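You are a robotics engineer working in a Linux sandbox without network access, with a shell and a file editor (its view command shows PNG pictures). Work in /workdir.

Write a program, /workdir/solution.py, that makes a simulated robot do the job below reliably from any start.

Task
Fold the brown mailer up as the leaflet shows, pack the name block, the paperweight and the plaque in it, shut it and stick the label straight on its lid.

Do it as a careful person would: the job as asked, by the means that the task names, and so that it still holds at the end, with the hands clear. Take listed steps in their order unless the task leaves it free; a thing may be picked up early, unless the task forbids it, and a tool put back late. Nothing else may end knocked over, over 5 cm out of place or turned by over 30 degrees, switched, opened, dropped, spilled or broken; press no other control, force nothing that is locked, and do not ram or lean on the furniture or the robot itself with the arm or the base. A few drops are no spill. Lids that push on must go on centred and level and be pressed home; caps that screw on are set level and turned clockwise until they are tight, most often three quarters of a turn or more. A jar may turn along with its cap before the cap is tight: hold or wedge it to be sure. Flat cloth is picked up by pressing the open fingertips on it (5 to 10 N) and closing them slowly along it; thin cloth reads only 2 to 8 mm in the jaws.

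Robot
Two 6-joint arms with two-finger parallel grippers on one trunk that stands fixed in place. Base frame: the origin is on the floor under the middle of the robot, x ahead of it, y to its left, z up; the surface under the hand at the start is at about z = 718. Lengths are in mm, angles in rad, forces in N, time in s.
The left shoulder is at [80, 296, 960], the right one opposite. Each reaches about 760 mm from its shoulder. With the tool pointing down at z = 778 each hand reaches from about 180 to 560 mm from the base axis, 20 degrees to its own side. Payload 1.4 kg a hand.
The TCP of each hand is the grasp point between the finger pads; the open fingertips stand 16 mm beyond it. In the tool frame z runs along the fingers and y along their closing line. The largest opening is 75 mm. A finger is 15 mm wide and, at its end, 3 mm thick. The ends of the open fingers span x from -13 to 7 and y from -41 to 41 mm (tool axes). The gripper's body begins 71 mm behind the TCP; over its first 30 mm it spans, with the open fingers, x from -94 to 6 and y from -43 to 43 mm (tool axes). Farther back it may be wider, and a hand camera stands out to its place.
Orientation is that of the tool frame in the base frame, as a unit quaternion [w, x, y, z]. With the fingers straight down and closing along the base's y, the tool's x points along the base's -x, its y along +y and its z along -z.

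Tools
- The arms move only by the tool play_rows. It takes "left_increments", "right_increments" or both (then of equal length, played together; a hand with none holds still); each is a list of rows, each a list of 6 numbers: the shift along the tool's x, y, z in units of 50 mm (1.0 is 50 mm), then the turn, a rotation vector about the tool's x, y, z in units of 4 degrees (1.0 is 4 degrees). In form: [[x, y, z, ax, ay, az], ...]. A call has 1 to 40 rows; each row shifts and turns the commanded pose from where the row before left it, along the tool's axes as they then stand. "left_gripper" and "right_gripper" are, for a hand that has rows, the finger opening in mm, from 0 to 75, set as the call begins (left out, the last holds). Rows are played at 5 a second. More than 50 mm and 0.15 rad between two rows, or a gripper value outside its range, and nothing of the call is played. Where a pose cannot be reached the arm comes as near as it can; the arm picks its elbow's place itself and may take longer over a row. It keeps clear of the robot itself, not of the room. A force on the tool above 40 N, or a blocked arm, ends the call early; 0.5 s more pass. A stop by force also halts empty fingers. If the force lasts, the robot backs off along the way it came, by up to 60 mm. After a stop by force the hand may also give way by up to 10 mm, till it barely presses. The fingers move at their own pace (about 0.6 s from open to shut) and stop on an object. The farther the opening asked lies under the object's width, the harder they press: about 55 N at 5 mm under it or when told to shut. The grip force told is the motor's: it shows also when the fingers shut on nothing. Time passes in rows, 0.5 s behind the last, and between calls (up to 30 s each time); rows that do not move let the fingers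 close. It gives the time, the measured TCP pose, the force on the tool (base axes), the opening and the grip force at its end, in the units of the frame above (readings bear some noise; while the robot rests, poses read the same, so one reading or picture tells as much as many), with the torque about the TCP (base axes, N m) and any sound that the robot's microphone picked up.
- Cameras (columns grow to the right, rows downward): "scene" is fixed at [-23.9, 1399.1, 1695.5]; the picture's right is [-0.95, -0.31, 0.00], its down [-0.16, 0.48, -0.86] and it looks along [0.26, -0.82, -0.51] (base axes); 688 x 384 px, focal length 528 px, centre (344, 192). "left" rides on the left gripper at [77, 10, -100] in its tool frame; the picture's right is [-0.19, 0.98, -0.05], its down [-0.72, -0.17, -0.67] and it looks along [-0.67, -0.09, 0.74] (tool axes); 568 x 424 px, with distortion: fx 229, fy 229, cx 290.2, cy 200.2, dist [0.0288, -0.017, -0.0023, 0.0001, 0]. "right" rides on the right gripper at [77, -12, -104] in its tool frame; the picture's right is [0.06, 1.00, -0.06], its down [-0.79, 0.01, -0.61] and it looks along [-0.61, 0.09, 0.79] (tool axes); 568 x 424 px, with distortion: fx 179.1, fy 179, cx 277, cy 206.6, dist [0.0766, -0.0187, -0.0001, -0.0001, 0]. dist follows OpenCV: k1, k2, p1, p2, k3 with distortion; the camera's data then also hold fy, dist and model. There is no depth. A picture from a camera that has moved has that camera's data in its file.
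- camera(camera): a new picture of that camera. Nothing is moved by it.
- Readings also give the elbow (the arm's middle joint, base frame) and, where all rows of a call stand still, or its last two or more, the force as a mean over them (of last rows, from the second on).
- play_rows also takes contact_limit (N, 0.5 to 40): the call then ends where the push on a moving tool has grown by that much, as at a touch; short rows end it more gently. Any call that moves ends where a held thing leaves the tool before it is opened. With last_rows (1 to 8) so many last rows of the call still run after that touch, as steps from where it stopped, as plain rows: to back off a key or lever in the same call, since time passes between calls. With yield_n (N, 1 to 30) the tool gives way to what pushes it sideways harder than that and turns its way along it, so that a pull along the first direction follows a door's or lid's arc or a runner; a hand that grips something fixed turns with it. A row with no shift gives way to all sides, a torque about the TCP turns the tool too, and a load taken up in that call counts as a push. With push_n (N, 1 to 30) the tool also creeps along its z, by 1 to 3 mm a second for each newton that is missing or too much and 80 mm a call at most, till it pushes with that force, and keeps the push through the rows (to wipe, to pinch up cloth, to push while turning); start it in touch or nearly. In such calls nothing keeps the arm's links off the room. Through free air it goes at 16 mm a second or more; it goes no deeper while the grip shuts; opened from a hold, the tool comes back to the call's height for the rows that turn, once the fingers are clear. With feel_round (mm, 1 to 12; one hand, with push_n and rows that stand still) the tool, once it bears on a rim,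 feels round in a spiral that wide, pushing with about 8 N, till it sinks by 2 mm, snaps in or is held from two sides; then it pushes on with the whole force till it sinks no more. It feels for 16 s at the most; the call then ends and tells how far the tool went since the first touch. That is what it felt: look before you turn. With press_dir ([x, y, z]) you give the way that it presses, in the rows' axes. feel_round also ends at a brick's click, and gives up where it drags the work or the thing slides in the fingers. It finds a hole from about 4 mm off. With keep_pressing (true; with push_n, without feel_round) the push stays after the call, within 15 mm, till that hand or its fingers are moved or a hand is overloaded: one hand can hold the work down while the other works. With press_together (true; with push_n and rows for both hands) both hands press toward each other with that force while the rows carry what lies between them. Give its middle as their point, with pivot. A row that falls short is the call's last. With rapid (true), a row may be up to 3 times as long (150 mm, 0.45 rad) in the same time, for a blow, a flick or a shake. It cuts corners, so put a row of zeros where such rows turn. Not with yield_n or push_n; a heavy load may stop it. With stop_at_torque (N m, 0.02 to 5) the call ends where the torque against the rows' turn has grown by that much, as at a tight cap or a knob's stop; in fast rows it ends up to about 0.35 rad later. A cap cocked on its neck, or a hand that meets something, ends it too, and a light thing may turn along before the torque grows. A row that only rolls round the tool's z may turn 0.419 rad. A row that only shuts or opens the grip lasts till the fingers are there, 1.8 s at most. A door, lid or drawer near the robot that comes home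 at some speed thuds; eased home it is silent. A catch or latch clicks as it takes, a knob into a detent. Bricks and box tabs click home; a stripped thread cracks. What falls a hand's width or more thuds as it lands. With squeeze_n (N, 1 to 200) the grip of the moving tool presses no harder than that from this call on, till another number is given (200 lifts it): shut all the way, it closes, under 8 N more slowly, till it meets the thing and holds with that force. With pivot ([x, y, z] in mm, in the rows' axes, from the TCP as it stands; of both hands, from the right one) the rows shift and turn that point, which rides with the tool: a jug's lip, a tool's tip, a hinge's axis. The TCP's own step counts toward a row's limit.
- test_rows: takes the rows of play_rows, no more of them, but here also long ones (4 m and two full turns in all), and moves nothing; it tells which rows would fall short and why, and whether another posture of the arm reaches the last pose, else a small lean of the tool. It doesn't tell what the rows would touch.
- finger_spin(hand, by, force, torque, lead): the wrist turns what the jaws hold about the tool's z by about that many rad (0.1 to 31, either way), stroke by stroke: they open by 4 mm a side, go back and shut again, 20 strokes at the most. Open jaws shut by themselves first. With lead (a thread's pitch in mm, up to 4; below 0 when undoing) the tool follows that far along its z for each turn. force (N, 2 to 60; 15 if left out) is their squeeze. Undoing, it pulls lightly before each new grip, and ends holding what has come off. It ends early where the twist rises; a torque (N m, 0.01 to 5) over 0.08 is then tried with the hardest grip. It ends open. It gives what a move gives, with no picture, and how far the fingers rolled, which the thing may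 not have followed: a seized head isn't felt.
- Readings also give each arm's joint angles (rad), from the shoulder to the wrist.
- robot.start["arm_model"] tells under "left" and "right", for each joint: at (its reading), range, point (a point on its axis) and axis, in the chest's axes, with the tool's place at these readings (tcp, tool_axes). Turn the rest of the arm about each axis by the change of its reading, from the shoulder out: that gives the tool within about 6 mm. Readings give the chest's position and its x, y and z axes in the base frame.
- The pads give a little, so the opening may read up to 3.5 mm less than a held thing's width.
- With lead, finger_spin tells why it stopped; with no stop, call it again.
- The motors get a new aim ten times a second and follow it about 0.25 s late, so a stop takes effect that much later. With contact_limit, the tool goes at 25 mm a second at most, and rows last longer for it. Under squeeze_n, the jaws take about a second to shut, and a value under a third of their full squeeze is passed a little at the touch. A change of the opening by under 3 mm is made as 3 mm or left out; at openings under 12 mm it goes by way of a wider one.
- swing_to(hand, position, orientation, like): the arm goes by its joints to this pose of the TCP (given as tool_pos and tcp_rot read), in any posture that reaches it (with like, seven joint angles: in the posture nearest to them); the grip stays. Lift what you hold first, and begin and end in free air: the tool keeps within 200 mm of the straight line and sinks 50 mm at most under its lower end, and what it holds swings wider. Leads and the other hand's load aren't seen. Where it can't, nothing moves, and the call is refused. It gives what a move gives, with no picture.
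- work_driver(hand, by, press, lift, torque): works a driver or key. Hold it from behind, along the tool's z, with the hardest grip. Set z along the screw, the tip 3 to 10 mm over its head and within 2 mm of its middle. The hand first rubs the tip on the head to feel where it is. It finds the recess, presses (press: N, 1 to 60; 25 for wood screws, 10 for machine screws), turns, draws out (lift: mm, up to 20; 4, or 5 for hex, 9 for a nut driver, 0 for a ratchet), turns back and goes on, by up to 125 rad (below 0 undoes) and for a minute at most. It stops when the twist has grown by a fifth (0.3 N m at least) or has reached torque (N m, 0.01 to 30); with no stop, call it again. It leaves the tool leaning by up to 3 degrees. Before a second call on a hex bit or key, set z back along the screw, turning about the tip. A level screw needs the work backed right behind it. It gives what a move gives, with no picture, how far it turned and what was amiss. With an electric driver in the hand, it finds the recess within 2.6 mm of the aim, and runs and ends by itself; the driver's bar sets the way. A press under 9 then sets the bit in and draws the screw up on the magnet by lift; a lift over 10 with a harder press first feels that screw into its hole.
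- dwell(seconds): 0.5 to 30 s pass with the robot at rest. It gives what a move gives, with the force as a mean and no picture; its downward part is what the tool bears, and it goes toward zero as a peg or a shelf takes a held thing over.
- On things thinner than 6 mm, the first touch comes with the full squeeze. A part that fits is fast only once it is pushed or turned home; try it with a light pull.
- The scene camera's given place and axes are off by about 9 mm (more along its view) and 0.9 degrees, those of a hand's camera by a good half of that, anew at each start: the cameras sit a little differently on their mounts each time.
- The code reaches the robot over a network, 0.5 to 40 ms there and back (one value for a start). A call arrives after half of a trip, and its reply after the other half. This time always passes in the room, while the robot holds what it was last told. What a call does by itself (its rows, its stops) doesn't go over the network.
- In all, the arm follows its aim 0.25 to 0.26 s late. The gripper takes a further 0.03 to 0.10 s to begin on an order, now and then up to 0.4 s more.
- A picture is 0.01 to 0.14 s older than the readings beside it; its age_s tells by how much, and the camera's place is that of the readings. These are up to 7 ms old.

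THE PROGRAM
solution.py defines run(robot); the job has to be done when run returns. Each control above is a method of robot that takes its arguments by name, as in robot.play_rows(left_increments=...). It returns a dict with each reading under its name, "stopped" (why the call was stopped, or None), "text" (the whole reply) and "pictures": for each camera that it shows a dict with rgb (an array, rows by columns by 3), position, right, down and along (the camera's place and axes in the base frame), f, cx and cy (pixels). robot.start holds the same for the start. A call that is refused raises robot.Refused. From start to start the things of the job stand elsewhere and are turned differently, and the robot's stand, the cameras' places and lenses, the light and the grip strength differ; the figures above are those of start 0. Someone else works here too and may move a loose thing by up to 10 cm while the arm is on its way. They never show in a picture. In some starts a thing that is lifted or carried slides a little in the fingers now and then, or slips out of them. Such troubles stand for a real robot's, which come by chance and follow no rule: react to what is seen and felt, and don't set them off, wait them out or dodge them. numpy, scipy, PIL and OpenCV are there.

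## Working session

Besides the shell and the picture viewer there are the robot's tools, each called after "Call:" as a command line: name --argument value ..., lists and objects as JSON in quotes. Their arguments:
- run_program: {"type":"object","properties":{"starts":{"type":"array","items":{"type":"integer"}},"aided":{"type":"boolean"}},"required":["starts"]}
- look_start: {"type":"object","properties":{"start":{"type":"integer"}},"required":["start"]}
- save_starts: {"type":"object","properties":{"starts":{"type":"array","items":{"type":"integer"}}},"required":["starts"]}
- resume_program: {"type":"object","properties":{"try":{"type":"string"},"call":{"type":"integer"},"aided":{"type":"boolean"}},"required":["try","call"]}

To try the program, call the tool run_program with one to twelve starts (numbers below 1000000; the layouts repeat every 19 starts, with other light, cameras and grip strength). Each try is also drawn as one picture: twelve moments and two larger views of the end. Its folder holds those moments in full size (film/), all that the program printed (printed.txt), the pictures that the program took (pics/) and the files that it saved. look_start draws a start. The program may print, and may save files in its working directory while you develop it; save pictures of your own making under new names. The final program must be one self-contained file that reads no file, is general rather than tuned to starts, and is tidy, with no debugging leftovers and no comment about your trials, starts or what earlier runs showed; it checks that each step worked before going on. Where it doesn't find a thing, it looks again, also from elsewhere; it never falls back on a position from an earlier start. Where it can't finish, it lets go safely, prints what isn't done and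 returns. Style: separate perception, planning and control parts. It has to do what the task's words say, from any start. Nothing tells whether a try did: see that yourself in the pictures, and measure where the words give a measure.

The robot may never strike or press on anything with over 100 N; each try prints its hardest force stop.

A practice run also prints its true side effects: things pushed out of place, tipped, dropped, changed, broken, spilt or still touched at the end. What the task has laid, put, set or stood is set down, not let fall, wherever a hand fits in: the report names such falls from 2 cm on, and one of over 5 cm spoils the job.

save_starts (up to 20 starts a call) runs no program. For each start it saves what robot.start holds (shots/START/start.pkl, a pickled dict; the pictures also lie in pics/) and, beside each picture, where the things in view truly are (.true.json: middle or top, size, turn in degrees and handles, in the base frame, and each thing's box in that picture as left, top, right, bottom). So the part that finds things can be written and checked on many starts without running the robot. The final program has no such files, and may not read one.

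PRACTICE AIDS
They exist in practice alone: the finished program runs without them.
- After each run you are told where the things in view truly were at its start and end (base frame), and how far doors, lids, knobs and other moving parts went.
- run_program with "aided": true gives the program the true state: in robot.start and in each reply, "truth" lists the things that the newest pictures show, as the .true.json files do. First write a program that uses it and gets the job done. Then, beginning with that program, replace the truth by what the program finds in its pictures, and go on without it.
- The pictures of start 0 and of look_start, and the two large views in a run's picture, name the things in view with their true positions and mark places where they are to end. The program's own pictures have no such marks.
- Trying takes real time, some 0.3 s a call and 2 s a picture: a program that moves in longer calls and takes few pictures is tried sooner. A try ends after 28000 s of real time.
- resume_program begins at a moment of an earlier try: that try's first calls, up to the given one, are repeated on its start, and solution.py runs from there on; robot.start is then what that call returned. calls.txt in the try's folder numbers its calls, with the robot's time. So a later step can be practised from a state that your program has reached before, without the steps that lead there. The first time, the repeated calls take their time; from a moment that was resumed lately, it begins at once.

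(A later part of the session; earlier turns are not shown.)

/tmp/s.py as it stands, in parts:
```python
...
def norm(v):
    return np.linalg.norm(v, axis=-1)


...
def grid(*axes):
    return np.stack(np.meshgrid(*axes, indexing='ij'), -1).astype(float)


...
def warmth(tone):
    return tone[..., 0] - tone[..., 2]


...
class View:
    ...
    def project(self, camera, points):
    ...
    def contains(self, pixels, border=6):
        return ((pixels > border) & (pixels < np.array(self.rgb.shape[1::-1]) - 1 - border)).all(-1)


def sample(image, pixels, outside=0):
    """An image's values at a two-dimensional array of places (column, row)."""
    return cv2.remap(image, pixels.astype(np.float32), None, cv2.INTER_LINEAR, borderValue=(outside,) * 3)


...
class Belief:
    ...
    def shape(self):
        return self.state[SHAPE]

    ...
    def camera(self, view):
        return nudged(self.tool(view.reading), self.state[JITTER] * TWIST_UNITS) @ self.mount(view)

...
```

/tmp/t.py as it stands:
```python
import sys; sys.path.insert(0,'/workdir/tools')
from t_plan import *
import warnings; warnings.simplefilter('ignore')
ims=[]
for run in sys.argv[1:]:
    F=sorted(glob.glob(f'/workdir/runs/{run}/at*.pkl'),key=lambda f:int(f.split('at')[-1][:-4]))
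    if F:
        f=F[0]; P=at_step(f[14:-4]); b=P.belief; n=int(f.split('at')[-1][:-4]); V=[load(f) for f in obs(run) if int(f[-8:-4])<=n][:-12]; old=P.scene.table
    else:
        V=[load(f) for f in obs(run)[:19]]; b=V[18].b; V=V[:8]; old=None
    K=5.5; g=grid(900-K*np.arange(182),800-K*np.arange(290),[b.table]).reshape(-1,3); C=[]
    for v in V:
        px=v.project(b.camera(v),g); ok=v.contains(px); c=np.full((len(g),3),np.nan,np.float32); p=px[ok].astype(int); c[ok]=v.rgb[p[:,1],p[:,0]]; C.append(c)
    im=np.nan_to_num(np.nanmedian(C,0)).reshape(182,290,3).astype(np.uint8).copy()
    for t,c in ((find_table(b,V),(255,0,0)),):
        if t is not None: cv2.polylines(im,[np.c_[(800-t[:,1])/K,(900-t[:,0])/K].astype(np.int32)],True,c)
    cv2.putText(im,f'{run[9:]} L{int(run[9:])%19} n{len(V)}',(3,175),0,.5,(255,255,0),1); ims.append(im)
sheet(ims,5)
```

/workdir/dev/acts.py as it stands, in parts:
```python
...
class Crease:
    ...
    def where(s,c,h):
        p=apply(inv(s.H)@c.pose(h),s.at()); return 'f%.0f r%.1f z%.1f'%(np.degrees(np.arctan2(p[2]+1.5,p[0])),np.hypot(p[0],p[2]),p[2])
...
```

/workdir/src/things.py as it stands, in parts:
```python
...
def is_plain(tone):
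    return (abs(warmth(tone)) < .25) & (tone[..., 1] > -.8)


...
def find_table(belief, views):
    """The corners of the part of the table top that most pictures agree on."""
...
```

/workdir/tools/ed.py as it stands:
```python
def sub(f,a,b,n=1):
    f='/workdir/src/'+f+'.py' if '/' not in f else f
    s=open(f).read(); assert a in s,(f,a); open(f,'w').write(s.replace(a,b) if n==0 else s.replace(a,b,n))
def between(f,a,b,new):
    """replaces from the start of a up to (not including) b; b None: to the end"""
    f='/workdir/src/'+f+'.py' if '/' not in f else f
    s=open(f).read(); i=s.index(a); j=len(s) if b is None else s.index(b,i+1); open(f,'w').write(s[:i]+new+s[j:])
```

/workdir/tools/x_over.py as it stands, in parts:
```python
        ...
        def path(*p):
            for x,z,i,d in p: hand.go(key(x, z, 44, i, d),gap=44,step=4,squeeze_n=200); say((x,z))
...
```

View /workdir/v/a.png

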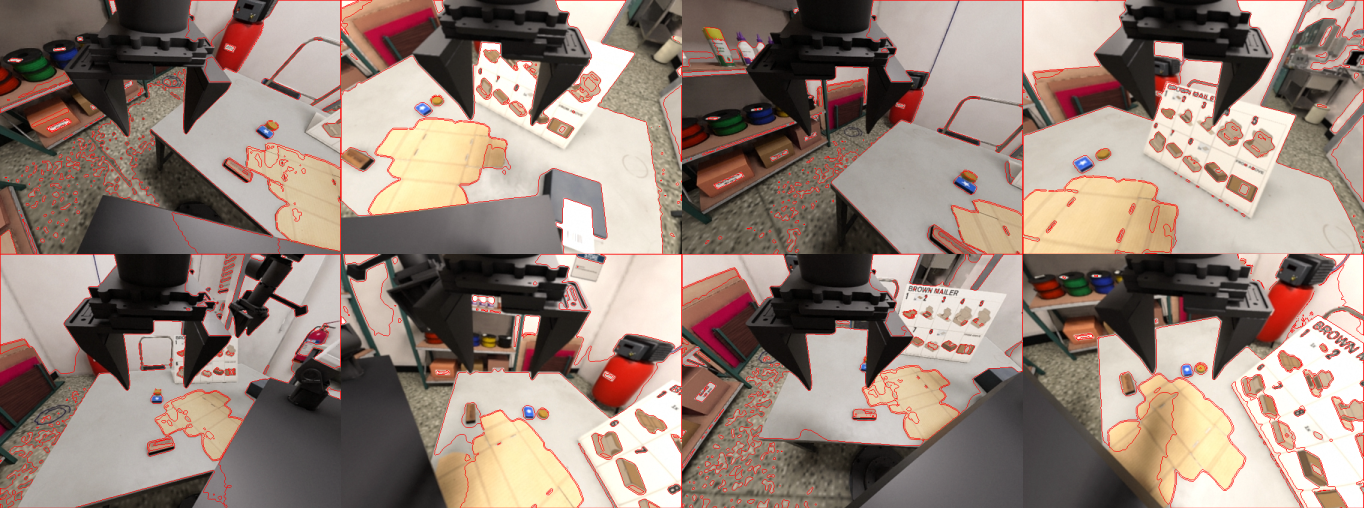

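```bash
cd /workdir && export OMP_NUM_THREADS=1 && python /tmp/t.py $(for r in $(ls runs | grep -E "^(127|128|129|131)_"); do ls runs/$r/at*.pkl >/dev/null 2>&1 && echo $r; done)
```

```text
(no output)
```

View /workdir/v/a.png

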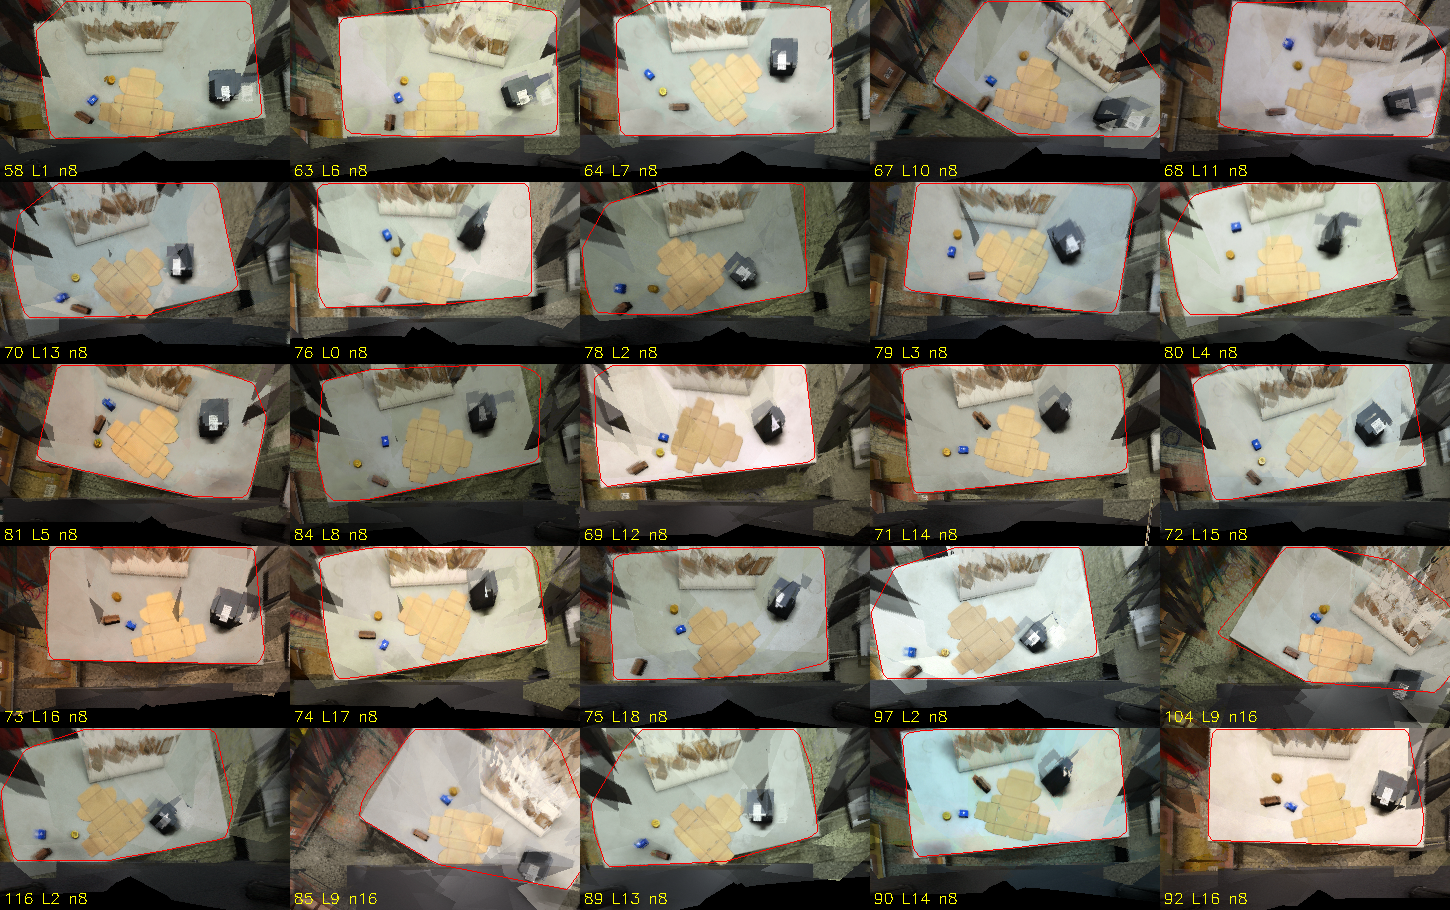

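```bash
cd /workdir && export OMP_NUM_THREADS=1 && cat > /tmp/e.py <<'E'
import sys; sys.path.insert(0,'/workdir/tools')
from ed import *
between('things','def find_table','def fit_rim','''def find_table(belief, views):
    """The corners of the table top, as far as the pictures agree on it: bright, even, and round the mailer."""
    cells = grid(np.arange(-100, 900, 8), np.arange(-800, 800, 8), [belief.table])[:, :, 0]

    def main_part(mask):
        parts = ndimage.label(ndimage.binary_opening(mask, iterations=3))[0]
        near = np.bincount(parts[(parts > 0) & (norm(cells - belief.box[:3, 3]) < 300)], minlength=parts.max() + 1)
        return near[parts] > 100

    votes = np.zeros(cells.shape[:2])
    for view in views:
        tone, pixels = cv2.medianBlur(view.tone.astype(np.float32), 5), view.project(belief.camera(view), cells)
        ground = (tone[..., 1] > -.75) & (warmth(tone) > -.25)
        votes += np.where(main_part(sample(ground.astype(np.float32), pixels) > .9), 1, -.2 * view.contains(pixels))
    return cv2.convexHull(cells[main_part(votes > .3), :2].astype(np.float32))[:, 0]


''')
E
python /tmp/e.py; python /tmp/t.py $(for r in $(ls runs | grep -E "^(127|128|129|131)_"); do ls runs/$r/at*.pkl >/dev/null 2>&1 && echo $r; done)
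```

```text
(no output)
```

View /workdir/v/a.png

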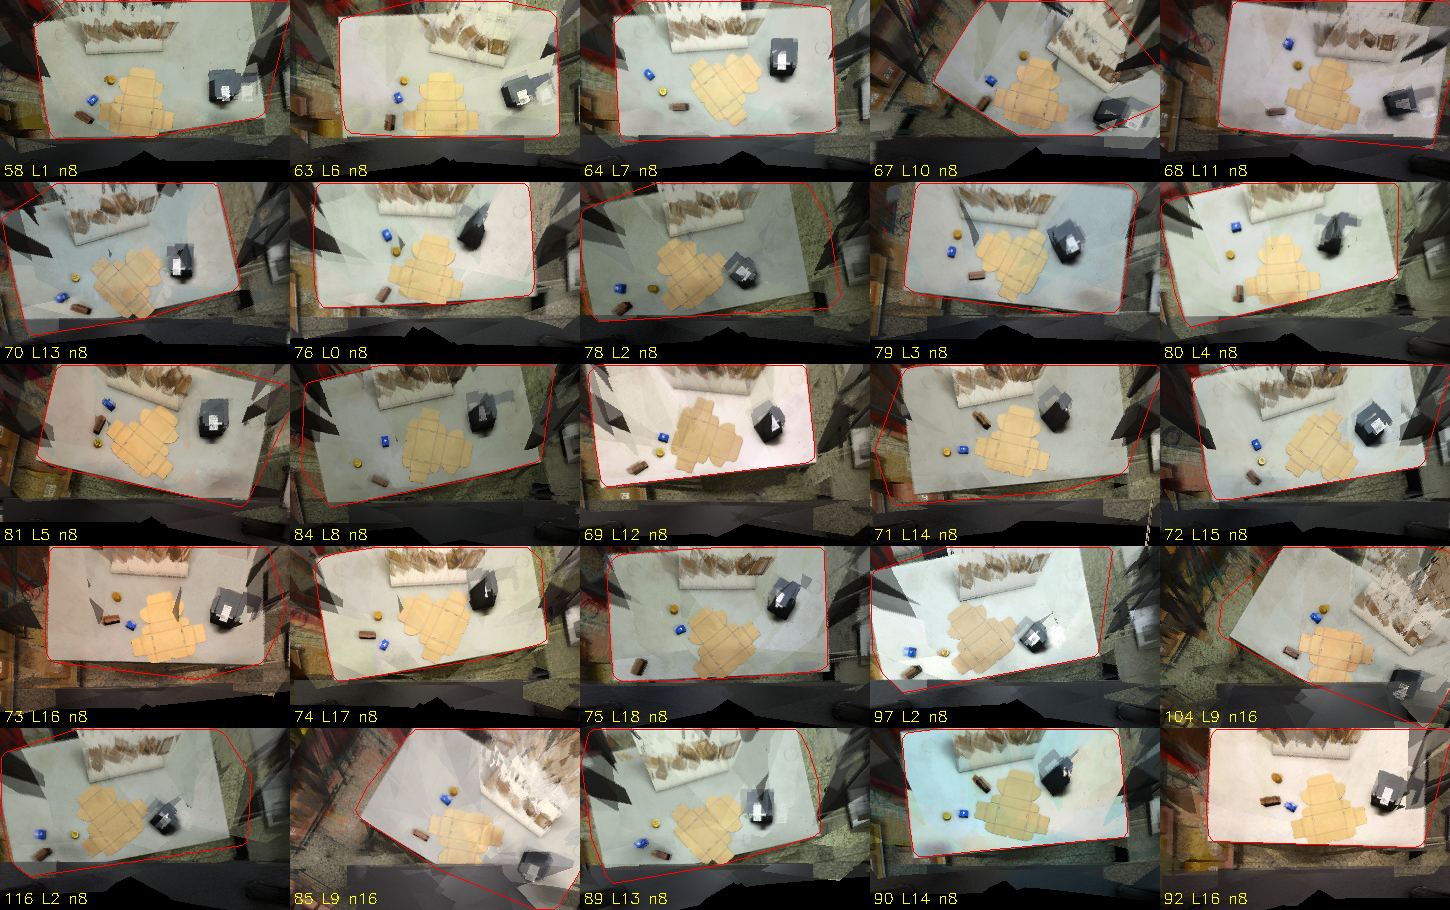

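```bash
cd /workdir && export OMP_NUM_THREADS=1 && cat > /tmp/e.py <<'E'
import sys; sys.path.insert(0,'/workdir/tools')
from ed import *
between('things','def find_table','def fit_rim','''def find_table(belief, views):
    """The corners of the plain surface round the mailer, as far as the pictures agree on it."""
    cells = grid(np.arange(-100, 900, 8), np.arange(-800, 800, 8), [belief.table])[:, :, 0]

    def round_mailer(mask):
        parts = ndimage.label(ndimage.binary_opening(mask, iterations=3))[0]
        near = np.bincount(parts[(parts > 0) & (norm(cells - belief.box[:3, 3]) < 350)], minlength=parts.max() + 1)
        return near[parts] > 100

    votes = np.zeros(cells.shape[:2])
    for view in views:
        pixels = view.project(belief.camera(view), cells)
        plain = round_mailer(sample(is_plain(view.tone - .1).astype(np.float32), pixels) > .9)
        votes += np.where(plain, 1, -.25 * view.contains(pixels))
    return cv2.convexHull(cells[round_mailer(votes > .3), :2].astype(np.float32))[:, 0]


''')
E
python /tmp/e.py; python /tmp/t.py $(for r in $(ls runs | grep -E "^(127|128|129|131)_"); do ls runs/$r/at*.pkl >/dev/null 2>&1 && echo $r; done)
```

```text
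(no output)
```

View /workdir/v/a.png

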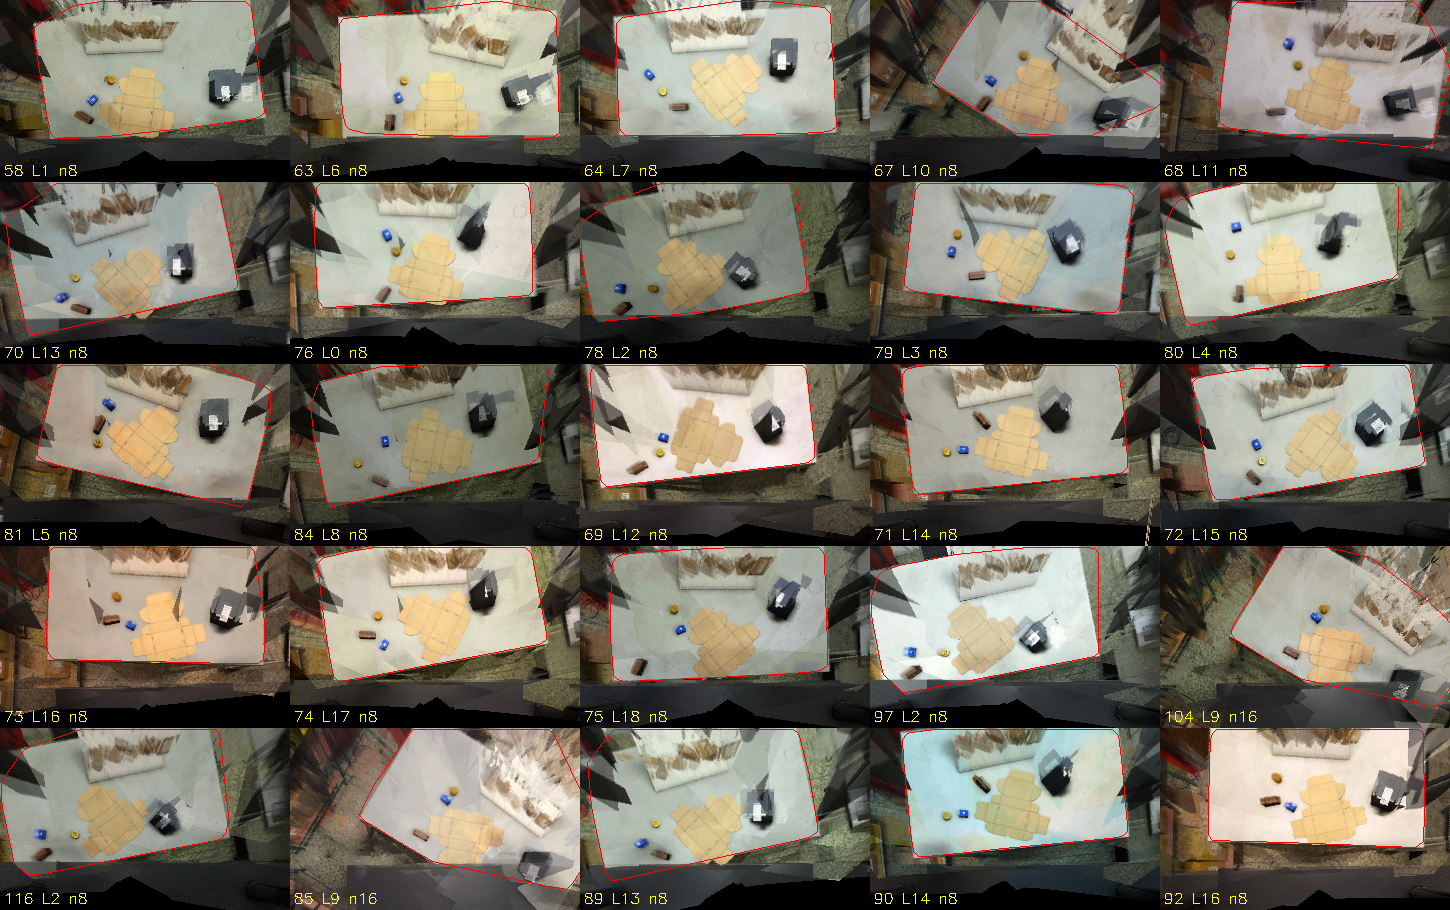

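```bash
cd /workdir && cat src/folds.py
```

```text
from hands import *

# ======================================================================================================
# Control: what a hand does to the mailer, in the mailer's frame and for its right side
# ======================================================================================================

PRY_GAP, CREASE_TIME, TUCKED_IN = 40, 8, 70


def at(point, R, force=(0, 0, 0), offset=0):
    return Key(tool_at(np.asarray(point, float), R, offset), np.asarray(force, float))


def raised(key, height):
    return Key(shift(0, 0, height) @ key.pose)


def backed(key, distance):
    return Key(key.pose @ shift(0, 0, -distance))


def bearing(key, newtons):
    return Key(key.pose, -newtons * Z)


def across(toward, lean, camera, tilt):
    """A tool that closes along an azimuth and leans that way, then tilts toward its camera (1: at the left)."""
    return leaning(toward, lean, toward + 90 * camera) @ turn(1, -tilt * DEG)


class Crease:
    """Puts a fingertip on the outer face of a panel that hinges on the floor."""

    def __init__(self, name, along, camera, tilt):
        self.outward, self.camera, self.tilt = PANELS[name].outward, camera, tilt
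        self.origin = PANELS[name].hinge + along * abs(np.cross(Z, self.outward))

    def key(self, fold, radius, lean, gap=0, push=0, lift=0, down=0, above=0):
        out, normal = (np.cos(a * DEG) * self.outward + np.sin(a * DEG) * Z for a in (fold, fold + 90))
        R = across(np.arctan2(self.outward[1], self.outward[0]) / DEG, lean, self.camera, self.tilt)
        return at(self.origin + radius * out - HALF_CARD * normal + (above + self.tilt / 15) * Z, R,
                  lift * normal - push * out - down * Z, self.camera * (gap / 2 if gap else -2.5))


def touch(hand, key, force):
    """Comes down on a key, ever more slowly, and presses there."""
    light = min(force, 7)
    hand.go(*(raised(key, height) for height in (12, 8, 6, 4, 2, 0)), bearing(key, light / 2), bearing(key, light),
            hold=1)
    hand.feel_height()
    hand.go(bearing(key, (light + force) / 2), bearing(key, force))


def pin(hand, point, R, force, gap=0):
    key = at((*point, HALF_CARD)[:3], R)
    hand.reach(raised(key, 30), gap)
    hand.look()
    touch(hand, key, force)


def grip_wall(hand, point, R, force):
    key = at(point, R)
    hand.reach(raised(key, 45), 32)
    hand.look()
    hand.go(key)
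    hand.grip(40, 1, 14)
    hand.go(bearing(key, force))


def right_wall(hand, end, point, lean):
    """Turns the front or the back wall upright by its ear."""
    def key(fold, force=0):
        T = about(PANELS[end].hinge, np.cross(PANELS[end].outward, Z), fold - 90)
        return Key(T @ at(point, leaning(-90, lean, -90)).pose, -force * Z)

    hand.reach(backed(key(hand.angles[end]), 60), 24)
    hand.look()
    hand.go(key(hand.angles[end]))
    hand.grip(20, 1, 9)
    hand.go(key(84, 4), key(93, 4), key(94, 8), hold=4)
    hand.go(key(93))
    hand.go(gap=24, hold=4)
    hand.go(backed(key(88), 60))


def pin_upright(hand, lean, *pinning):
    """Rights both walls first, since the ears of leaning walls stand too high for a side to close over them."""
    right_wall(hand, 'front', (85, -22, 26), lean)
    right_wall(hand, 'back', (85, 17, 12), 40)
    pin(hand, *pinning)


def edge_height(hand, name):
    """How far the free edge of a panel stands off the table."""
    panel = PANELS[name]
    return apply(panel_frame(name, hand.angles), (panel.outline @ panel.outward[:2]).max() * panel.outward)[2]


def pry(hand, crease, radius, angle, leans, pushes, lift):
    """Lifts a flat panel by the friction of one fingertip on its cut edge, till a crease yields."""
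    def key(fold=0, out=0, **load):
        return crease.key(fold, radius + out, np.interp(fold, (0, angle), leans), PRY_GAP, **load)

    def rising(folds):
        return [key(fold, -2, push=np.interp(fold, (0, angle), pushes), lift=np.interp(fold, (0, 15), (0, lift)))
                for fold in folds]

    first = np.array([-1, 0, 1, 2, 4, 9]) / radius / DEG
    hand.reach(key(out=9, above=30), PRY_GAP)
    hand.look()
    for harder in (0, 2, 4):
        touch(hand, key(out=7), 7)
        hand.go(key(out=7, down=2), key(out=-1, push=4, down=3 + harder), key(out=-4, push=12, down=7 + harder),
                hold=1, braced=True)
        hand.go(key(out=-2, push=3, down=7), hold=1, braced=True)
        hand.go(key(out=-2, push=pushes[0], down=8 + harder), *rising(first), braced=True)
        if norm(hand.miss()) < 13:
            break
        hand.go(key(out=-2, above=10), braced=True)
    hand.go(*rising(np.linspace(first[-1], angle, 10)[1:]), braced=True)
    hand.go(key(angle), key(angle * .7), key(angle * .4), key(angle * .4, 14), braced=True)


def pry_front(hand, tilt):
    crease = Crease('front', 40, 1, tilt)
    if hand.angles['front'] < 5:
        pry(hand, crease, 54, 30, (7, 7), (12, 14), 4)
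    pry(hand, crease, 54, 64, (18, 33), (9, 4), 3.5)


def push_over(hand, crease, start, end):
    """Pushes a wall over, far enough to spring back to upright, and holds it there while its crease sets."""
    def key(fold, lift=0):
        return crease.key(fold, 45, np.interp(fold, (70, 140), (52, 40)), lift=lift)

    hand.go(*(key(fold, np.interp(fold, (40, 140), (3.5, 6.5)))
              for fold in (*np.linspace(start, 130, 11), 136, 141, 145, *range(148, end + 1, 2))))
    hand.wait(2 * CREASE_TIME)
    hand.go(*map(key, range(145, 59, -20)), crease.key(40, 70, 52))


def fold_front(hand, tilt):
    crease, rest = Crease('front', 40, 1, tilt), hand.angles['front']
    hand.reach(crease.key(max(rest - 25, 0), 85, 50, above=25), 0)
    hand.look()
    hand.go(crease.key(max(rest - 12, 8), 62, 50))
    push_over(hand, crease, rest, 150)


def fold_back(hand, tilt):
    """Lifts the lid's far edge, slips in under it, and pushes it up, each time from nearer to the floor.

    In the end the lid rests on the other hand, which bends it straight again."""
    def key(fold, radius, torque=0):
        return crease.key(fold, radius, 55, lift=torque / radius)

    crease, rest = Crease('back', 10, -1, tilt), hand.angles['back']
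    if edge_height(hand, 'tuck') < 10:
        pry(hand, crease, 207, 34, (12, 14), (7.5, 10.5), 1.2)
        hand.go(crease.key(0, 224, 50, above=30), gap=0)
    else:
        hand.reach(crease.key(0, 224, 50, above=30), 0)
        hand.look()
    if rest < 20:
        hand.go(crease.key(0, 218, 50, above=12), crease.key(0, 213, 50, above=4),
                crease.key(0, 203, 50, push=1, above=4), crease.key(2, 195, 50, push=3, above=4),
                crease.key(8, 182, 55, push=2))
        hand.go(*(key(fold, 178, 240) for fold in range(15, 86, 10)), step=20, hold=15)
        hand.go(key(60, 180), key(35, 180), key(12, 180))
    if rest < 45:
        hand.go(key(10, 125), *(key(fold, 118, 240) for fold in range(25, 106, 10)), step=20, hold=15)
        hand.go(key(75, 120), key(45, 120), key(20, 110))
    hand.go(key(30, 45), step=20)
    push_over(hand, crease, 45, 158)
    hand.go(key(20, 130), key(15, 180))


def fold_ear(hand, end, R):
    name = f'right {end} ear'
    rest = min(hand.angles[name], 0)

    def key(fold, radius=36, off=5, load=0):
        T = panel_frame(name, {**hand.angles, name: fold})
        y = PANELS[end].outward[1] * np.interp(fold, (45, 90, 140), (80, 69, 62))
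        return at(apply(T, (85 + radius, y, -off)), R, load * T[:3, 2])

    hand.reach(key(rest, 40, 18 - .8 * rest), 0)
    hand.look()
    hand.go(*(key(fold, load=min(2.5, (fold - rest) / 15)) for fold in (*np.arange(rest, 138, 15), 143)))
    hand.wait(CREASE_TIME)
    hand.go(*map(key, range(130, 39, -15)))


def raise_side(hand, tilt, lean):
    crease = Crease('right outer', -27, -1, tilt)
    if edge_height(hand, 'right inner') < 12:
        pry(hand, crease, 116.5, 36, (12, 14), (8, 9), 1.5)
        hand.go(crease.key(0, 134, 38, above=40), gap=0)
    else:
        hand.reach(crease.key(0, 134, 38, above=40), 0)
        hand.look()
    hand.go(crease.key(0, 132, lean, above=15), crease.key(0, 127, lean, above=6),
            crease.key(0, 110, lean, push=1, above=6), crease.key(10, 100, lean, push=1),
            *(crease.key(fold, 100, lean, lift=1.5) for fold in (20, 35, 50, 65, 80)), hold=10)
    hand.go(*(crease.key(fold, 102, lean) for fold in (60, 40, 22)), crease.key(20, 135, 30))


def on_side(x, z, gap, lean, inward=0, down=0, toward=-90):
    """A key for the inner fingertip of a hand that straddles the side."""
    return at((x, -3, z), leaning(toward, lean, -90), (-inward, 0, -down), gap / 2 + 1.5)


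def crease_side(hand, crease, lean):
    """Folds the inner wall over close to its crease, and draws the side outward under it to overbend it."""
    def key(x, z, *load):
        return on_side(x, z, 0, lean, *load, toward=-55)

    hand.reach(crease.key(15, 135, 30), 0)
    hand.look()
    hand.go(crease.key(12, 104, 40), *(crease.key(fold, radius, 38, lift=1.5)
                                       for fold, radius in ((24, 86), (40, 76), (55, 70), (68, 70))),
            key(95, 72, 2), step=15)
    hand.go(key(80, 74, 3, 1), key(73, 69, 4, 3), key(69, 61, 2, 5), key(81, 63, 1, 5), key(96, 62, 1, 5),
            key(110, 56, 1, 5), key(111, 46, 1.5, 5), step=5)
    hand.wait(CREASE_TIME)
    hand.go(key(115, 75), key(140, 70))


def fold_side(hand, tilt, lean):
    """Stands the side up with one finger, and rolls it down over the ears with the other."""
    def key(x, z, gap, *load):
        return on_side(x, z, gap, lean, *load)

    crease = Crease('right outer', -27, -1, tilt)
    start = backed(crease.key(25, 50, 42, 72), 35)
    if hand.angles['right top'] + hand.angles['right inner'] < 50:
        crease_side(hand, crease, lean)
        hand.go(start, gap=72)
    else:
        hand.reach(backed(start, 40), 72)
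        hand.look()
    hand.go(*(crease.key(fold, 48, 42, 72, lift=np.interp(fold, (50, 90), (0, 4)))
              for fold in np.linspace(30, 90, 6)), step=15, squeeze_n=200)
    hand.go(crease.key(90, 48, 38, 44, lift=4), gap=44, hold=2)
    hand.go(key(44, 46, 44, 3, 4), step=8)
    hand.go(key(53, 38, 38, 1, 3), gap=38, step=5)
    hand.expect(hand.miss()[2] < 7 and norm(hand.miss()) < 17, 'the side is caught on the ears')
    hand.go(key(58, 23, 33, 0, 3), gap=33, step=5, hold=1)
    hand.go(key(70, 22, 20), key(78.5, 26, 10), gap=0, step=3, hold=4)
    hand.settle(X)
    set_tabs(hand, lean)


def set_tabs(hand, lean):
    """Strokes the tabs into their slots with the fingers wedged askew on the side, and presses them home."""
    def wedged(z, outward=0, down=0):
        R = turn(1, -np.arctan2(4.5, 55 - z)) @ leaning(-90, lean, -90)
        return at((78, -3, z), R, (outward, 0, -down), 8.25)

    for _ in range(3):
        hand.go(wedged(24))
        hand.go(wedged(24, 0, 2), gap=13, hold=6)
        hand.go(wedged(24, 3, 4), wedged(10, 3, 4), step=1.5, hold=2)
        hand.go(on_side(74, 14, 20, lean), gap=20, hold=4)
        if hand.heard_click():
            break
    hand.go(on_side(74, 70, 20, lean))
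    top = on_side(81.5, 56, 0, lean)
    hand.go(raised(top, 12), gap=0, hold=2)
    touch(hand, top, 12)
    if not hand.heard_click():
        hand.go(*(on_side(81.5, 56, 0, lean, inward, 20) for inward in (0, 5, -5, 5, -5, 0)), hold=2)
    hand.expect(hand.heard_click(), 'the tabs do not click home')


def bend_by_grip(hand, keys, back, time):
    """Takes a flap by its faces at the first key, bends it through the others, and eases it back."""
    hand.reach(backed(keys[0], 50), 30)
    hand.look()
    hand.go(keys[0])
    hand.grip(35, 1, 9)
    hand.go(*keys, hold=1)
    hand.wait(time)
    hand.go(*back)
    hand.go(gap=30, hold=2)
    hand.go(backed(back[-1], 50))


def bend_wing(hand, slant):
    def key(fold):
        T = panel_frame('right wing', {**hand.angles, 'right wing': fold})
        return Key(T @ tool_at(np.array([101, 160.5, 0]), axes(-heading(90 - slant), X)))

    bend_by_grip(hand, [key(fold) for fold in np.linspace(hand.angles['right wing'], 100, 11)],
                 [key(fold) for fold in range(90, 54, -7)], 5)


def crimp_wing(hand, lean):
    """Straddles the lid from the side, which sweeps the wing in, and squeezes the two together."""
    def key(gap, inward=34, off=2, push=0):
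        point = apply(panel_frame('lid', hand.angles), (77 - inward, 153.5, -off))
        return at(point, leaning(0, lean, 0), -push * X, -gap / 2)

    hand.reach(key(44, -48, 21), 44)
    hand.look()
    hand.go(key(44, -20, 21, 3), key(44, -5, 21, 4), key(44, 3, 16, 4), step=12)
    hand.go(key(38, 6, 7, 4), gap=38, hold=1)
    hand.go(key(38, 34, 7, 4), step=12, hold=1)
    for gap in (24, 11 if hand.angles['right wing'] < 70 else 8):
        hand.go(key(gap), gap=gap, hold=3, squeeze_n=30)
    hand.wait(CREASE_TIME)
    hand.go(key(66, 34, 7), gap=66, hold=2)
    hand.go(key(66, -25, 7), step=15)


def bend_tuck(hand, slant):
    def key(lid, tuck, down=0):
        T = panel_frame('tuck', {**hand.angles, 'lid': lid, 'tuck': tuck})
        return Key(T @ tool_at(np.array([45, 242, 0]), axes(-heading(90 - slant), X)), -down * Z)

    bend_by_grip(hand, [key(hand.angles['lid'], hand.angles['tuck']), key(-8, 45), key(-15, 85, 2), key(-28, 104, 3)],
                 [key(-22, 80), key(-16, 62)], CREASE_TIME)


def on_lid_edge(lid, down, tilt):
    point = apply(panel_frame('lid', {'back': 90, 'lid': lid}), (5, 184, -HALF_CARD))
    return at(point, across(-90, 0, 1, tilt), -down * Z, -22)


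def lead_tuck_in(hand, tilt):
    """Presses the tuck flap down, pinches it against the lid, and so leads it in behind the front wall."""
    def key(lid, tuck, gap, along=0, down=0):
        point = apply(panel_frame('tuck', {'back': 90, 'lid': lid, 'tuck': tuck}), (5, 244, -HALF_CARD))
        return at(point, across(-90, max(0, lid - 30), 1, tilt), -along * turn(0, lid * DEG) @ Z - down * Z,
                  gap / 2)

    def folds():
        return hand.angles['back'] + hand.angles['lid'] - 90, hand.angles['tuck']

    hand.reach(raised(key(*folds(), 52), 30), 52)
    hand.look()
    lid, tuck = folds()
    upright = max(lid + 4, 3)
    hand.go(raised(key(lid, tuck, 52), 20), key(lid, tuck, 52), key(lid + 2, 90, 52, 6), key(upright, 102, 52, 7),
            step=6)
    hand.go(key(upright, 108, 35, 7), gap=35, hold=3, squeeze_n=200)
    hand.go(key(upright + 3, 118, 35, 7), key(max(upright + 4, 30), 119, 35, 4), step=5, hold=1)
    hand.expect(not hand.holds(39.5), 'the tuck flap has slipped from the fingertip')
    hand.go(*(key(fold, 118, 35, 0, 2.5) for fold in np.linspace(max(upright + 8, 35), 71, 9)), step=8)
    hand.go(on_lid_edge(75, 3, tilt), gap=44, hold=1)
    hand.expect(norm(hand.miss()) < 20, 'the lid does not follow')


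def shut_lid(hand, tilt):
    if hand.angles['lid'] < TUCKED_IN:
        lead_tuck_in(hand, tilt)
    else:
        hand.reach(raised(on_lid_edge(75, 0, tilt), 25), 44)
        hand.look()
    hand.go(*(on_lid_edge(lid, down, tilt) for lid, down in ((82, 3), (90, 3), (90, 8))), step=6, hold=1)
    hand.expect(hand.miss()[2] < 8, 'the lid does not go down')
    hand.wait(CREASE_TIME)
```

```bash
cd /workdir && cat tools/devjob.py tools/f.sh tools/build.py; cat src/arm.py
```

```text
"""development only: runs the job with logging; AID replaces the inspection's result by the truth"""
import sys; sys.path.insert(0,'/workdir/tools')
from harness import *
from job import *
import traceback
I=lambda p:str(np.round(p).astype(int).tolist()).replace(' ','')
AB={n:''.join(w[0] for w in n.split()) for n in HINGES}
def true_frame(t): return level([*t['centre'][:2],t['yaw']],t['centre'][2])
def main(robot,AID=False,resume=None,until=None,patch=None,most=None,split=()):
    spy=Spy(robot); job=Job(spy); b=spy.belief=job.belief; eyes,arms,sc=job.eyes,job.arms,job.scene; D={'G':np.eye(4),'last':{}}; t0=time.time(); out=[]
    def tangles(): return {n:spy.truth[n]['now'] for n in HINGES if n in spy.truth}
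    def tbox(): return D['G']@true_frame(spy.truth['brown mailer'])
    def err():
        if 'brown mailer' not in spy.truth: return ''
        e=place_of(inv(tbox())@b.box); a=tangles()
        return f"err{I(np.r_[e,b.box[2,3]-tbox()[2,3]])} "+' '.join(f'{AB[n]}{b.angles[n]-a[n]:+.0f}' for n in a if abs(b.angles[n]-a[n])>(9 if n[-3:] in('top','ner') else 5))
    def state():
        a=tangles() or b.angles; m=spy.truth.get('brown mailer'); o=' '.join(f'{AB[n]}{v:.0f}' for n,v in a.items() if abs(v-D['last'].get(n,0))>1.5); D['last'].update({n:v for n,v in a.items() if abs(v-D['last'].get(n,0))>1.5})
        return (I([*m['centre'][:2],m['yaw']])+(f" tilt{m['tilt']}" if m['tilt'] else '') if m else I(b.state[PLACE]))+' '+o
    def wrapm(obj,name,pre=None,post=None):
        f=getattr(obj,name)
        def g(*a,**k):
            if pre: pre(*a,**k)
            try: r=f(*a,**k)
            except Setback as e:
                if not hasattr(e,'seen'): e.seen=1; spy.log('!!',spy.n,str(e)[:60],'@',' '.join(f'{x.name}:{x.lineno}' for x in traceback.extract_tb(e.__traceback__)[1:] if x.name not in('g','act','go','play'))); out.append(f'!{spy.n} {str(e)[:40]}')
                raise
            if post: post(r,*a,**k)
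            return r
        setattr(obj,name,g)
    def tag(t): return lambda *a,**k: setattr(spy,'tag',t+' '+job.steps[0].name)
    def truth_in():
        T=tbox(); b.reset(PLACE,place_of(T),(1.5,1.5,.5))
        for n,v in tangles().items(): b.reset([FOLDS[HINGES.index(n)]],v,1 if abs(v)>1 else .1)
    def inspected(r,*a,**k):
        e='' if AID else err()
        if AID: truth_in()
        spy.log('  =',spy.n,f"t{spy.r['clock']:.0f}",state(),e)
    def surveyed(r):
        if 'brown mailer' in spy.truth: D['G']=b.box@inv(true_frame(spy.truth['brown mailer']))
        spy.log('survey',spy.n,state(),I(b.state[PLACE]),'feeder',I(sc.feeder),*[n[:3]+I(p)+ierr(n) for n,p in sc.items.items()])
    def ierr(n):
        if n not in spy.truth: return ''
        e=sc.items[n]-place_of(D['G']@true_frame(spy.truth[n])); e[2]=wrap(e[2],180)*(n!='paperweight'); return 'e'+I(e)
    def inbox(n):
        if n not in spy.truth: return ''
        T=inv(true_frame(spy.truth['brown mailer']))@true_frame(spy.truth[n]); return f"{n[:3]}{I(np.r_[T[:3,3],place_of(T)[2],spy.truth[n]['tilt']])}"
    def save(step):
        if D.get('step')==step.name: return
        D['step']=step.name
        pickle.dump((b.state,b.covariance,{k:v for k,v in vars(sc).items() if k!='belief'},{k:getattr(arms,k) for k in('command','goal','lag')},len(job.steps),D,spy.truth,spy.n),open(f'at{spy.n}.pkl','wb'))
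        spy.log('STEP',23-len(job.steps),step.name,'@',spy.n); out.append(f'{23-len(job.steps)}')
        if until and until in step.name: raise KeyboardInterrupt
    def desc(way): return ' + '.join(f"{r.hand[0]}{r.mirror:+d} {r.action.__name__}{[a for a in r.arguments if np.isscalar(a)]} r{r.risk}" for r in way)
    wrapm(eyes,'inspect',tag('inspect'),inspected); wrapm(eyes,'survey',tag('survey'),surveyed)
    wrapm(eyes,'glance',tag('glance'),lambda r,h:spy.log('   glance',spy.n,h[0],err()))
    os.makedirs('meant',exist_ok=True); wrapm(b,'track_mailer',lambda v,m,d:pickle.dump(m,open('meant/%04d.pkl'%spy.n,'wb')),lambda r,v,m,d:r or spy.log('!!',spy.n,'lost',d,len(v)))
    wrapm(eyes,'locate_item',tag('item')); wrapm(eyes,'locate_label',tag('label'))
    wrapm(eyes,'spot_item',None,lambda r,n,*a:spy.log('   spot',spy.n,n,r is not None,I(sc.items[n]),ierr(n)))
    wrapm(job,'work_at',save); wrapm(job,'advance'); wrapm(job,'fold',lambda w:(spy.log('  fold',spy.n,desc(w)),out.append('.')))
    wrapm(eyes,'spot_label',None,lambda r,h,T,a:spy.log('   label',spy.n,r is not None and I(np.r_[place_of(inv(T)@r),r[2,3]-T[2,3]])))
    wrapm(job,'stick_label',lambda w:spy.log('  label',spy.n,desc(w)))
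    wrapm(job,'carry',lambda n,p,pl,d:spy.log('  carry',spy.n,n,p.hand[0],I(pl),'>',I(place_of(d))),lambda r,n,*a:spy.log('   put',spy.n,inbox(n)))
    wrapm(job.planner,'best_handle',None,lambda r,p,t,b:(spy.log('  move',spy.n,desc([r[1]]),I(r[1].arguments[0]),I(r[2][-1]),f'{len(r[2])}/{len(p)}'),out.append('m')))
    def after(name,kw):
        m=spy.truth.get('brown mailer'); M=inv(tbox()) if m else inv(b.box); a=tangles(); o=''
        for h in HANDS:
            if h+'_increments' in kw:
                r=Reading(spy.r,h); tip=apply(M@b.tool(r),fingertip()); o+=f" {h[0]}{I(tip)} d{I(tip-apply(M@arms.goal[h].pose,fingertip()))} F{I(M[:3,:3]@r.force)} g{r.gap:.0f}"+(f"/{spy.r[h+'_gripper_force']:.0f}" if abs(spy.r[h+'_gripper_force'])>1.5 and r.gap>.8 else '')
        cur={**a,**({'x':m['centre'][0],'y':m['centre'][1],'yaw':m['yaw'],'tilt':m['tilt']} if m else {})}; L=D.setdefault('fine',{})
        ch={n:v for n,v in cur.items() if abs(v-L.get(n,0))>1.5}; L.update(ch)
        print(spy.n,name[:2],o,*[f'{AB.get(n,n)}{v:.0f}' for n,v in ch.items()],file=fine,flush=True)
    fine=open('fine.txt','w'); spy.after=after
    if most:
        import job as J; J.MOST_TRIES=most
    play0=arms.play
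    def play(stops,step=25,hold=0,**o):
        names=[f.name for f in traceback.extract_stack()]
        if not any(n in split for n in names[-3:]): return play0(stops,step,hold,**o)
        k=max(1,len(stops)//4)
        for i in range(0,len(stops),k): play0(stops[i:i+k],step,hold*(i+k>=len(stops)),**o)
    arms.play=play
    if patch: patch(job,spy,locals())
    try:
        if resume:
            st,cov,scv,av,n,D0,tr,spy.n=pickle.load(open('/workdir/runs/'+resume+'.pkl','rb')); b.state,b.covariance=st,cov; vars(sc).update(scv); vars(arms).update(av); D.update(D0); D['step']=None; spy.truth={**tr,**spy.truth}
            job.peelings=job.planner.peelings(); job.steps=job_steps(job.peelings)[-n-(int(resume[:3])<108):]
            job.go_through_steps()
        else: job.do()
        job.steps=[Step('end',*[0]*4)]; out.append('DONE')
    except Setback as e: out.append(f'STOP {e}')
    except KeyboardInterrupt: pass
    except Exception: spy.log(traceback.format_exc()); out.append('CRASH '+traceback.format_exc()[-300:])
    for h in HANDS:
        with suppress(Setback): arms.park(h)
    D['last']={}; end=' '.join([state(),*map(inbox,[*ITEMS,'label'])]); spy.log('END',' '.join(out),end,f"n{spy.n} sim{spy.r['clock']:.0f} real{time.time()-t0:.0f}")
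#!/bin/bash
# f.sh run from to
awk -v a=$2 -v b=$3 '$1>=a && $1<=b' /workdir/runs/$1/fine.txt | sed 's/ pl  / /'
"""concatenates src into one self-contained file"""
import re,sys
ORDER='geometry arm mailer sight shape belief things route motion hands folds loads steps planner job'.split()
HEAD='''"""Folds the mailer, packs the three things in it, shuts it and sticks the label on its lid.

Perception keeps one estimate of the arms' errors and of the mailer's place and folds, and finds the other
things. Control takes the soft arms to true poses and knows each action of a hand. Planning picks for each
step the hands, their postures and the mailer's place on the table. The job goes through the steps, looks at
the outcome of each, and repeats it where needed.
"""
'''
parts=[re.sub(r'\Afrom \w+ import \*\n+','',open(f'/workdir/src/{m}.py').read()).strip('\n') for m in ORDER]
text=HEAD+'\n\n\n'.join(parts)+'\n'
out=sys.argv[1] if len(sys.argv)>1 else '/workdir/solution.py'
open(out,'w').write(text); compile(text,out,'exec')
import ast,collections
names=collections.Counter(n.name for n in ast.parse(text).body if hasattr(n,'name'))
print(len(text.splitlines()),'lines; long:',sum(len(l)>120 for l in text.splitlines()),'dups:',[n for n,c in names.items() if c>1])
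from geometry import *

# ======================================================================================================
# Model of the robot
# ======================================================================================================

HANDS = ('left', 'right')
SIDE = {'left': 1, 'right': -1}
OTHER = {'left': 'right', 'right': 'left'}
SHOULDER = {hand: np.array([60, 300 * SIDE[hand], 960.]) for hand in HANDS}
LIMITS = np.array([[-2.5, -1.535, .28, -1.535, -1.535, -2.059], [2.5, 2.059, 3.05, 1.535, 1.535, 2.059]])
UPPER_ARM, FOREARM, CRANK, WRIST = 264, np.hypot(60, 245), np.arctan2(60, 245), 74
WRIST_TO_TCP = np.array([44, 0, 166.3])
JOINT_LEVER = np.array([450, 450, 350, 250, 200, 130.])
JOINT_STIFFNESS = np.array([290, 280, 225, 13.2, 13.2, 13.2]) * 1e3
JOINT_LAG = np.array([.002, .002, .002, .009, .009, .009])
FINGER_BALLS = np.array([(1, 1.5, 10, 6), (-6, 2, -4, 11), (-4, 5, -24, 11), (-26, 5, -26, 12),
                         (-8, 10, -50, 15), (-40, 10, -52, 17), (-74, 10, -58, 18)])
HAND_BALLS = np.array([(x, y, -88, 31) for x in (-21, -67) for y in (-20, 20)]
                      + [(-44, 0, -125, 36), (-44, 0, -166, 36), (35, 0, -111, 16), (82, 0, -110, 24)])
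TRUNK = [solid(np.eye(4), (-200, -436, 785), (164, 436, 866)),
         solid(np.eye(4), (0, -370, 860), (125, -235, 1000)),
         solid(np.eye(4), (0, 235, 860), (125, 370, 1000))]


def fingertip(offset=0):
    """A point of the fingers' ends, this far along their closing line."""
    return np.array([1, offset, 16.])


def leaning(toward, by, camera):
    """A tool that points down with its camera toward one azimuth, then leans its wrist toward another."""
    return rot(by * DEG * heading(toward + 90)) @ axes(-Z, heading(camera))


def tool_at(point, R, offset=0):
    return frame(R, point - R @ fingertip(offset))


def forward(hand, q):
    """Tool frames, joint places and joint axes for joint angles."""
    base = turn(2, q[..., 0])
    places = [SHOULDER[hand] + reach * base[..., 0] for reach in (0, 20)]
    for length, pitch in ((UPPER_ARM, q[..., 1]), (FOREARM, q[..., 1] + q[..., 2] - CRANK),
                          (WRIST, q[..., 1:4].sum(-1))):
        link = base @ turn(1, pitch)
        places.append(places[-1] + length * link[..., 2])
    R = link @ turn(0, q[..., 4]) @ turn(2, q[..., 5])
    return (frame(R, places[-1] + R @ WRIST_TO_TCP), np.stack(places + places[-1:], -2),
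            np.stack([base[..., 2]] + 3 * [base[..., 1]] + [link[..., 0], R[..., 2]], -2))


def inverse(hand, T):
    """Joint angles for tool frames, and how far they stay from the limits (below 0: out of reach)."""
    wrist = T[..., :3, 3] - T[..., :3, :3] @ WRIST_TO_TCP - SHOULDER[hand]
    azimuth = np.arctan2(wrist[..., 1], wrist[..., 0])
    R = turn(2, -azimuth) @ T[..., :3, :3]
    pitch = np.arctan2(R[..., 0, 2], R[..., 2, 2]) % (2 * np.pi)
    out, up = norm(wrist[..., :2]) - 20 - WRIST * np.sin(pitch), wrist[..., 2] - WRIST * np.cos(pitch)
    stretch = (out ** 2 + up ** 2 - UPPER_ARM ** 2 - FOREARM ** 2) / (2 * UPPER_ARM * FOREARM)
    bend = np.arccos(np.clip(stretch, -1, 1))
    rise = np.arctan2(out, up) - np.arctan2(FOREARM * np.sin(bend), UPPER_ARM + FOREARM * np.cos(bend))
    q = np.stack([azimuth, rise, bend + CRANK, pitch - rise - bend - CRANK,
                  -np.arcsin(np.clip(R[..., 1, 2], -1, 1)), np.arctan2(R[..., 1, 0], R[..., 1, 1])], -1)
    return q, np.minimum(np.minimum(q - LIMITS[0], LIMITS[1] - q).min(-1), .94 - stretch)


def loaded(hand, q, force):
    """The joint angles to ask for, so that the soft arm rests at q and its fingertips exert the force."""
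    T, places, joint_axes = forward(hand, q)
    tip = T[..., :3, :3] @ fingertip() + T[..., :3, 3]
    return q + dot(np.cross(joint_axes, tip[..., None, :] - places), force[..., None, :]) / JOINT_STIFFNESS


def balls(hand, q, gap):
    """Centres and radii of balls that cover the fingers, the hand and the forearm."""
    T, places, joint_axes = forward(hand, q)
    finger = FINGER_BALLS + [0, gap / 2, 0, 0]
    tool = np.vstack([finger, finger * [1, -1, 1, 1], HAND_BALLS])
    elbow, knuckle, wrist = (places[..., i, :] for i in (2, 3, 4))
    arm = [wrist - 66 * joint_axes[..., 4, :], (wrist + knuckle) / 2 - 34 * joint_axes[..., 4, :]]
    arm += [knuckle + share * (elbow - knuckle) for share in (0, .25, .5, .75, 1)]
    return (np.concatenate([apply(T, tool[:, :3]), np.stack(arm, -2)], -2),
            np.r_[tool[:, 3], 37, 28, 48, 36, 36, 45, 55])


class Reading:
    """What the motors of one arm tell."""

    def __init__(self, reply, hand):
        w, *xyz = reply[hand + '_tcp_rot']
        self.hand = hand
        self.pose = frame(Rotation.from_quat([*xyz, w]).as_matrix(), reply[hand + '_tool_pos'])
        self.joints = inverse(hand, self.pose)[0]
        self.gap = reply[hand + '_finger_gap']
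        self.gripping = self.gap > 1 and reply[hand + '_gripper_force'] > 15
        self.force = np.array(reply[hand + '_ft_force'])
```

```bash
cd /workdir && grep -hE "click|STEP (10|11|12) " runs/131_start92/log.txt runs/131_start89/log.txt runs/131_start116/log.txt | cut -c1-200; ls runs/131_start89; tail -30 runs/131_start89/printed.txt | cut -c1-200
```

```text
STEP 10 roll the right side in @ 499
> 556 heard: click, click
STEP 11 roll the left side in @ 573
> 594 heard: click, click
!! 648 the tabs do not click home @ fold:101 fold_side:251 set_tabs:273 expect:246
!! 716 the tabs do not click home @ fold:101 fold_side:251 set_tabs:273 expect:246
!! 728 could not roll the left side in: the tabs do not click home; @ work_at:54
END 1 m m !95 the fingers missed their hold m m !152 the mailer is stuck 2 3 m 4 m 5 6 7 8 9 10 11 !599 the robot refused: it found no way there !648 the tabs do not click home m !716 the tabs do not 
STEP 10 roll the right side in @ 567
!! 657 the tabs do not click home @ fold:101 fold_side:251 set_tabs:273 expect:246
> 707 heard: click, click
STEP 11 roll the left side in @ 732
> 752 heard: click, click
STEP 12 pack the name block @ 775
END 1 m m m m m 2 m 3 4 m 5 6 7 8 9 10 m !657 the tabs do not click home 11 12 13 14 15 m 16 m 17 18 19 m 20 21 22 DONE [363,102,-100] f89 b91 l91 t88 rfe90 rbe90 rw93 ro90 rt89 ri90 lfe90 lbe90 lw94 
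STEP 10 roll the right side in @ 535
> 589 heard: click, click
STEP 11 roll the left side in @ 606
> 630 heard: click, click
STEP 12 pack the name block @ 652
at1023.pkl
at1057.pkl
at1115.pkl
at1139.pkl
at1176.pkl
at237.pkl
at299.pkl
at328.pkl
at382.pkl
at410.pkl
at437.pkl
at464.pkl
at48.pkl
at499.pkl
at567.pkl
at732.pkl
at775.pkl
at808.pkl
at841.pkl
at873.pkl
at931.pkl
at990.pkl
calls.txt
film
film.png
fine.txt
log.txt
meant
obs
pics
printed.txt
solution.py
```

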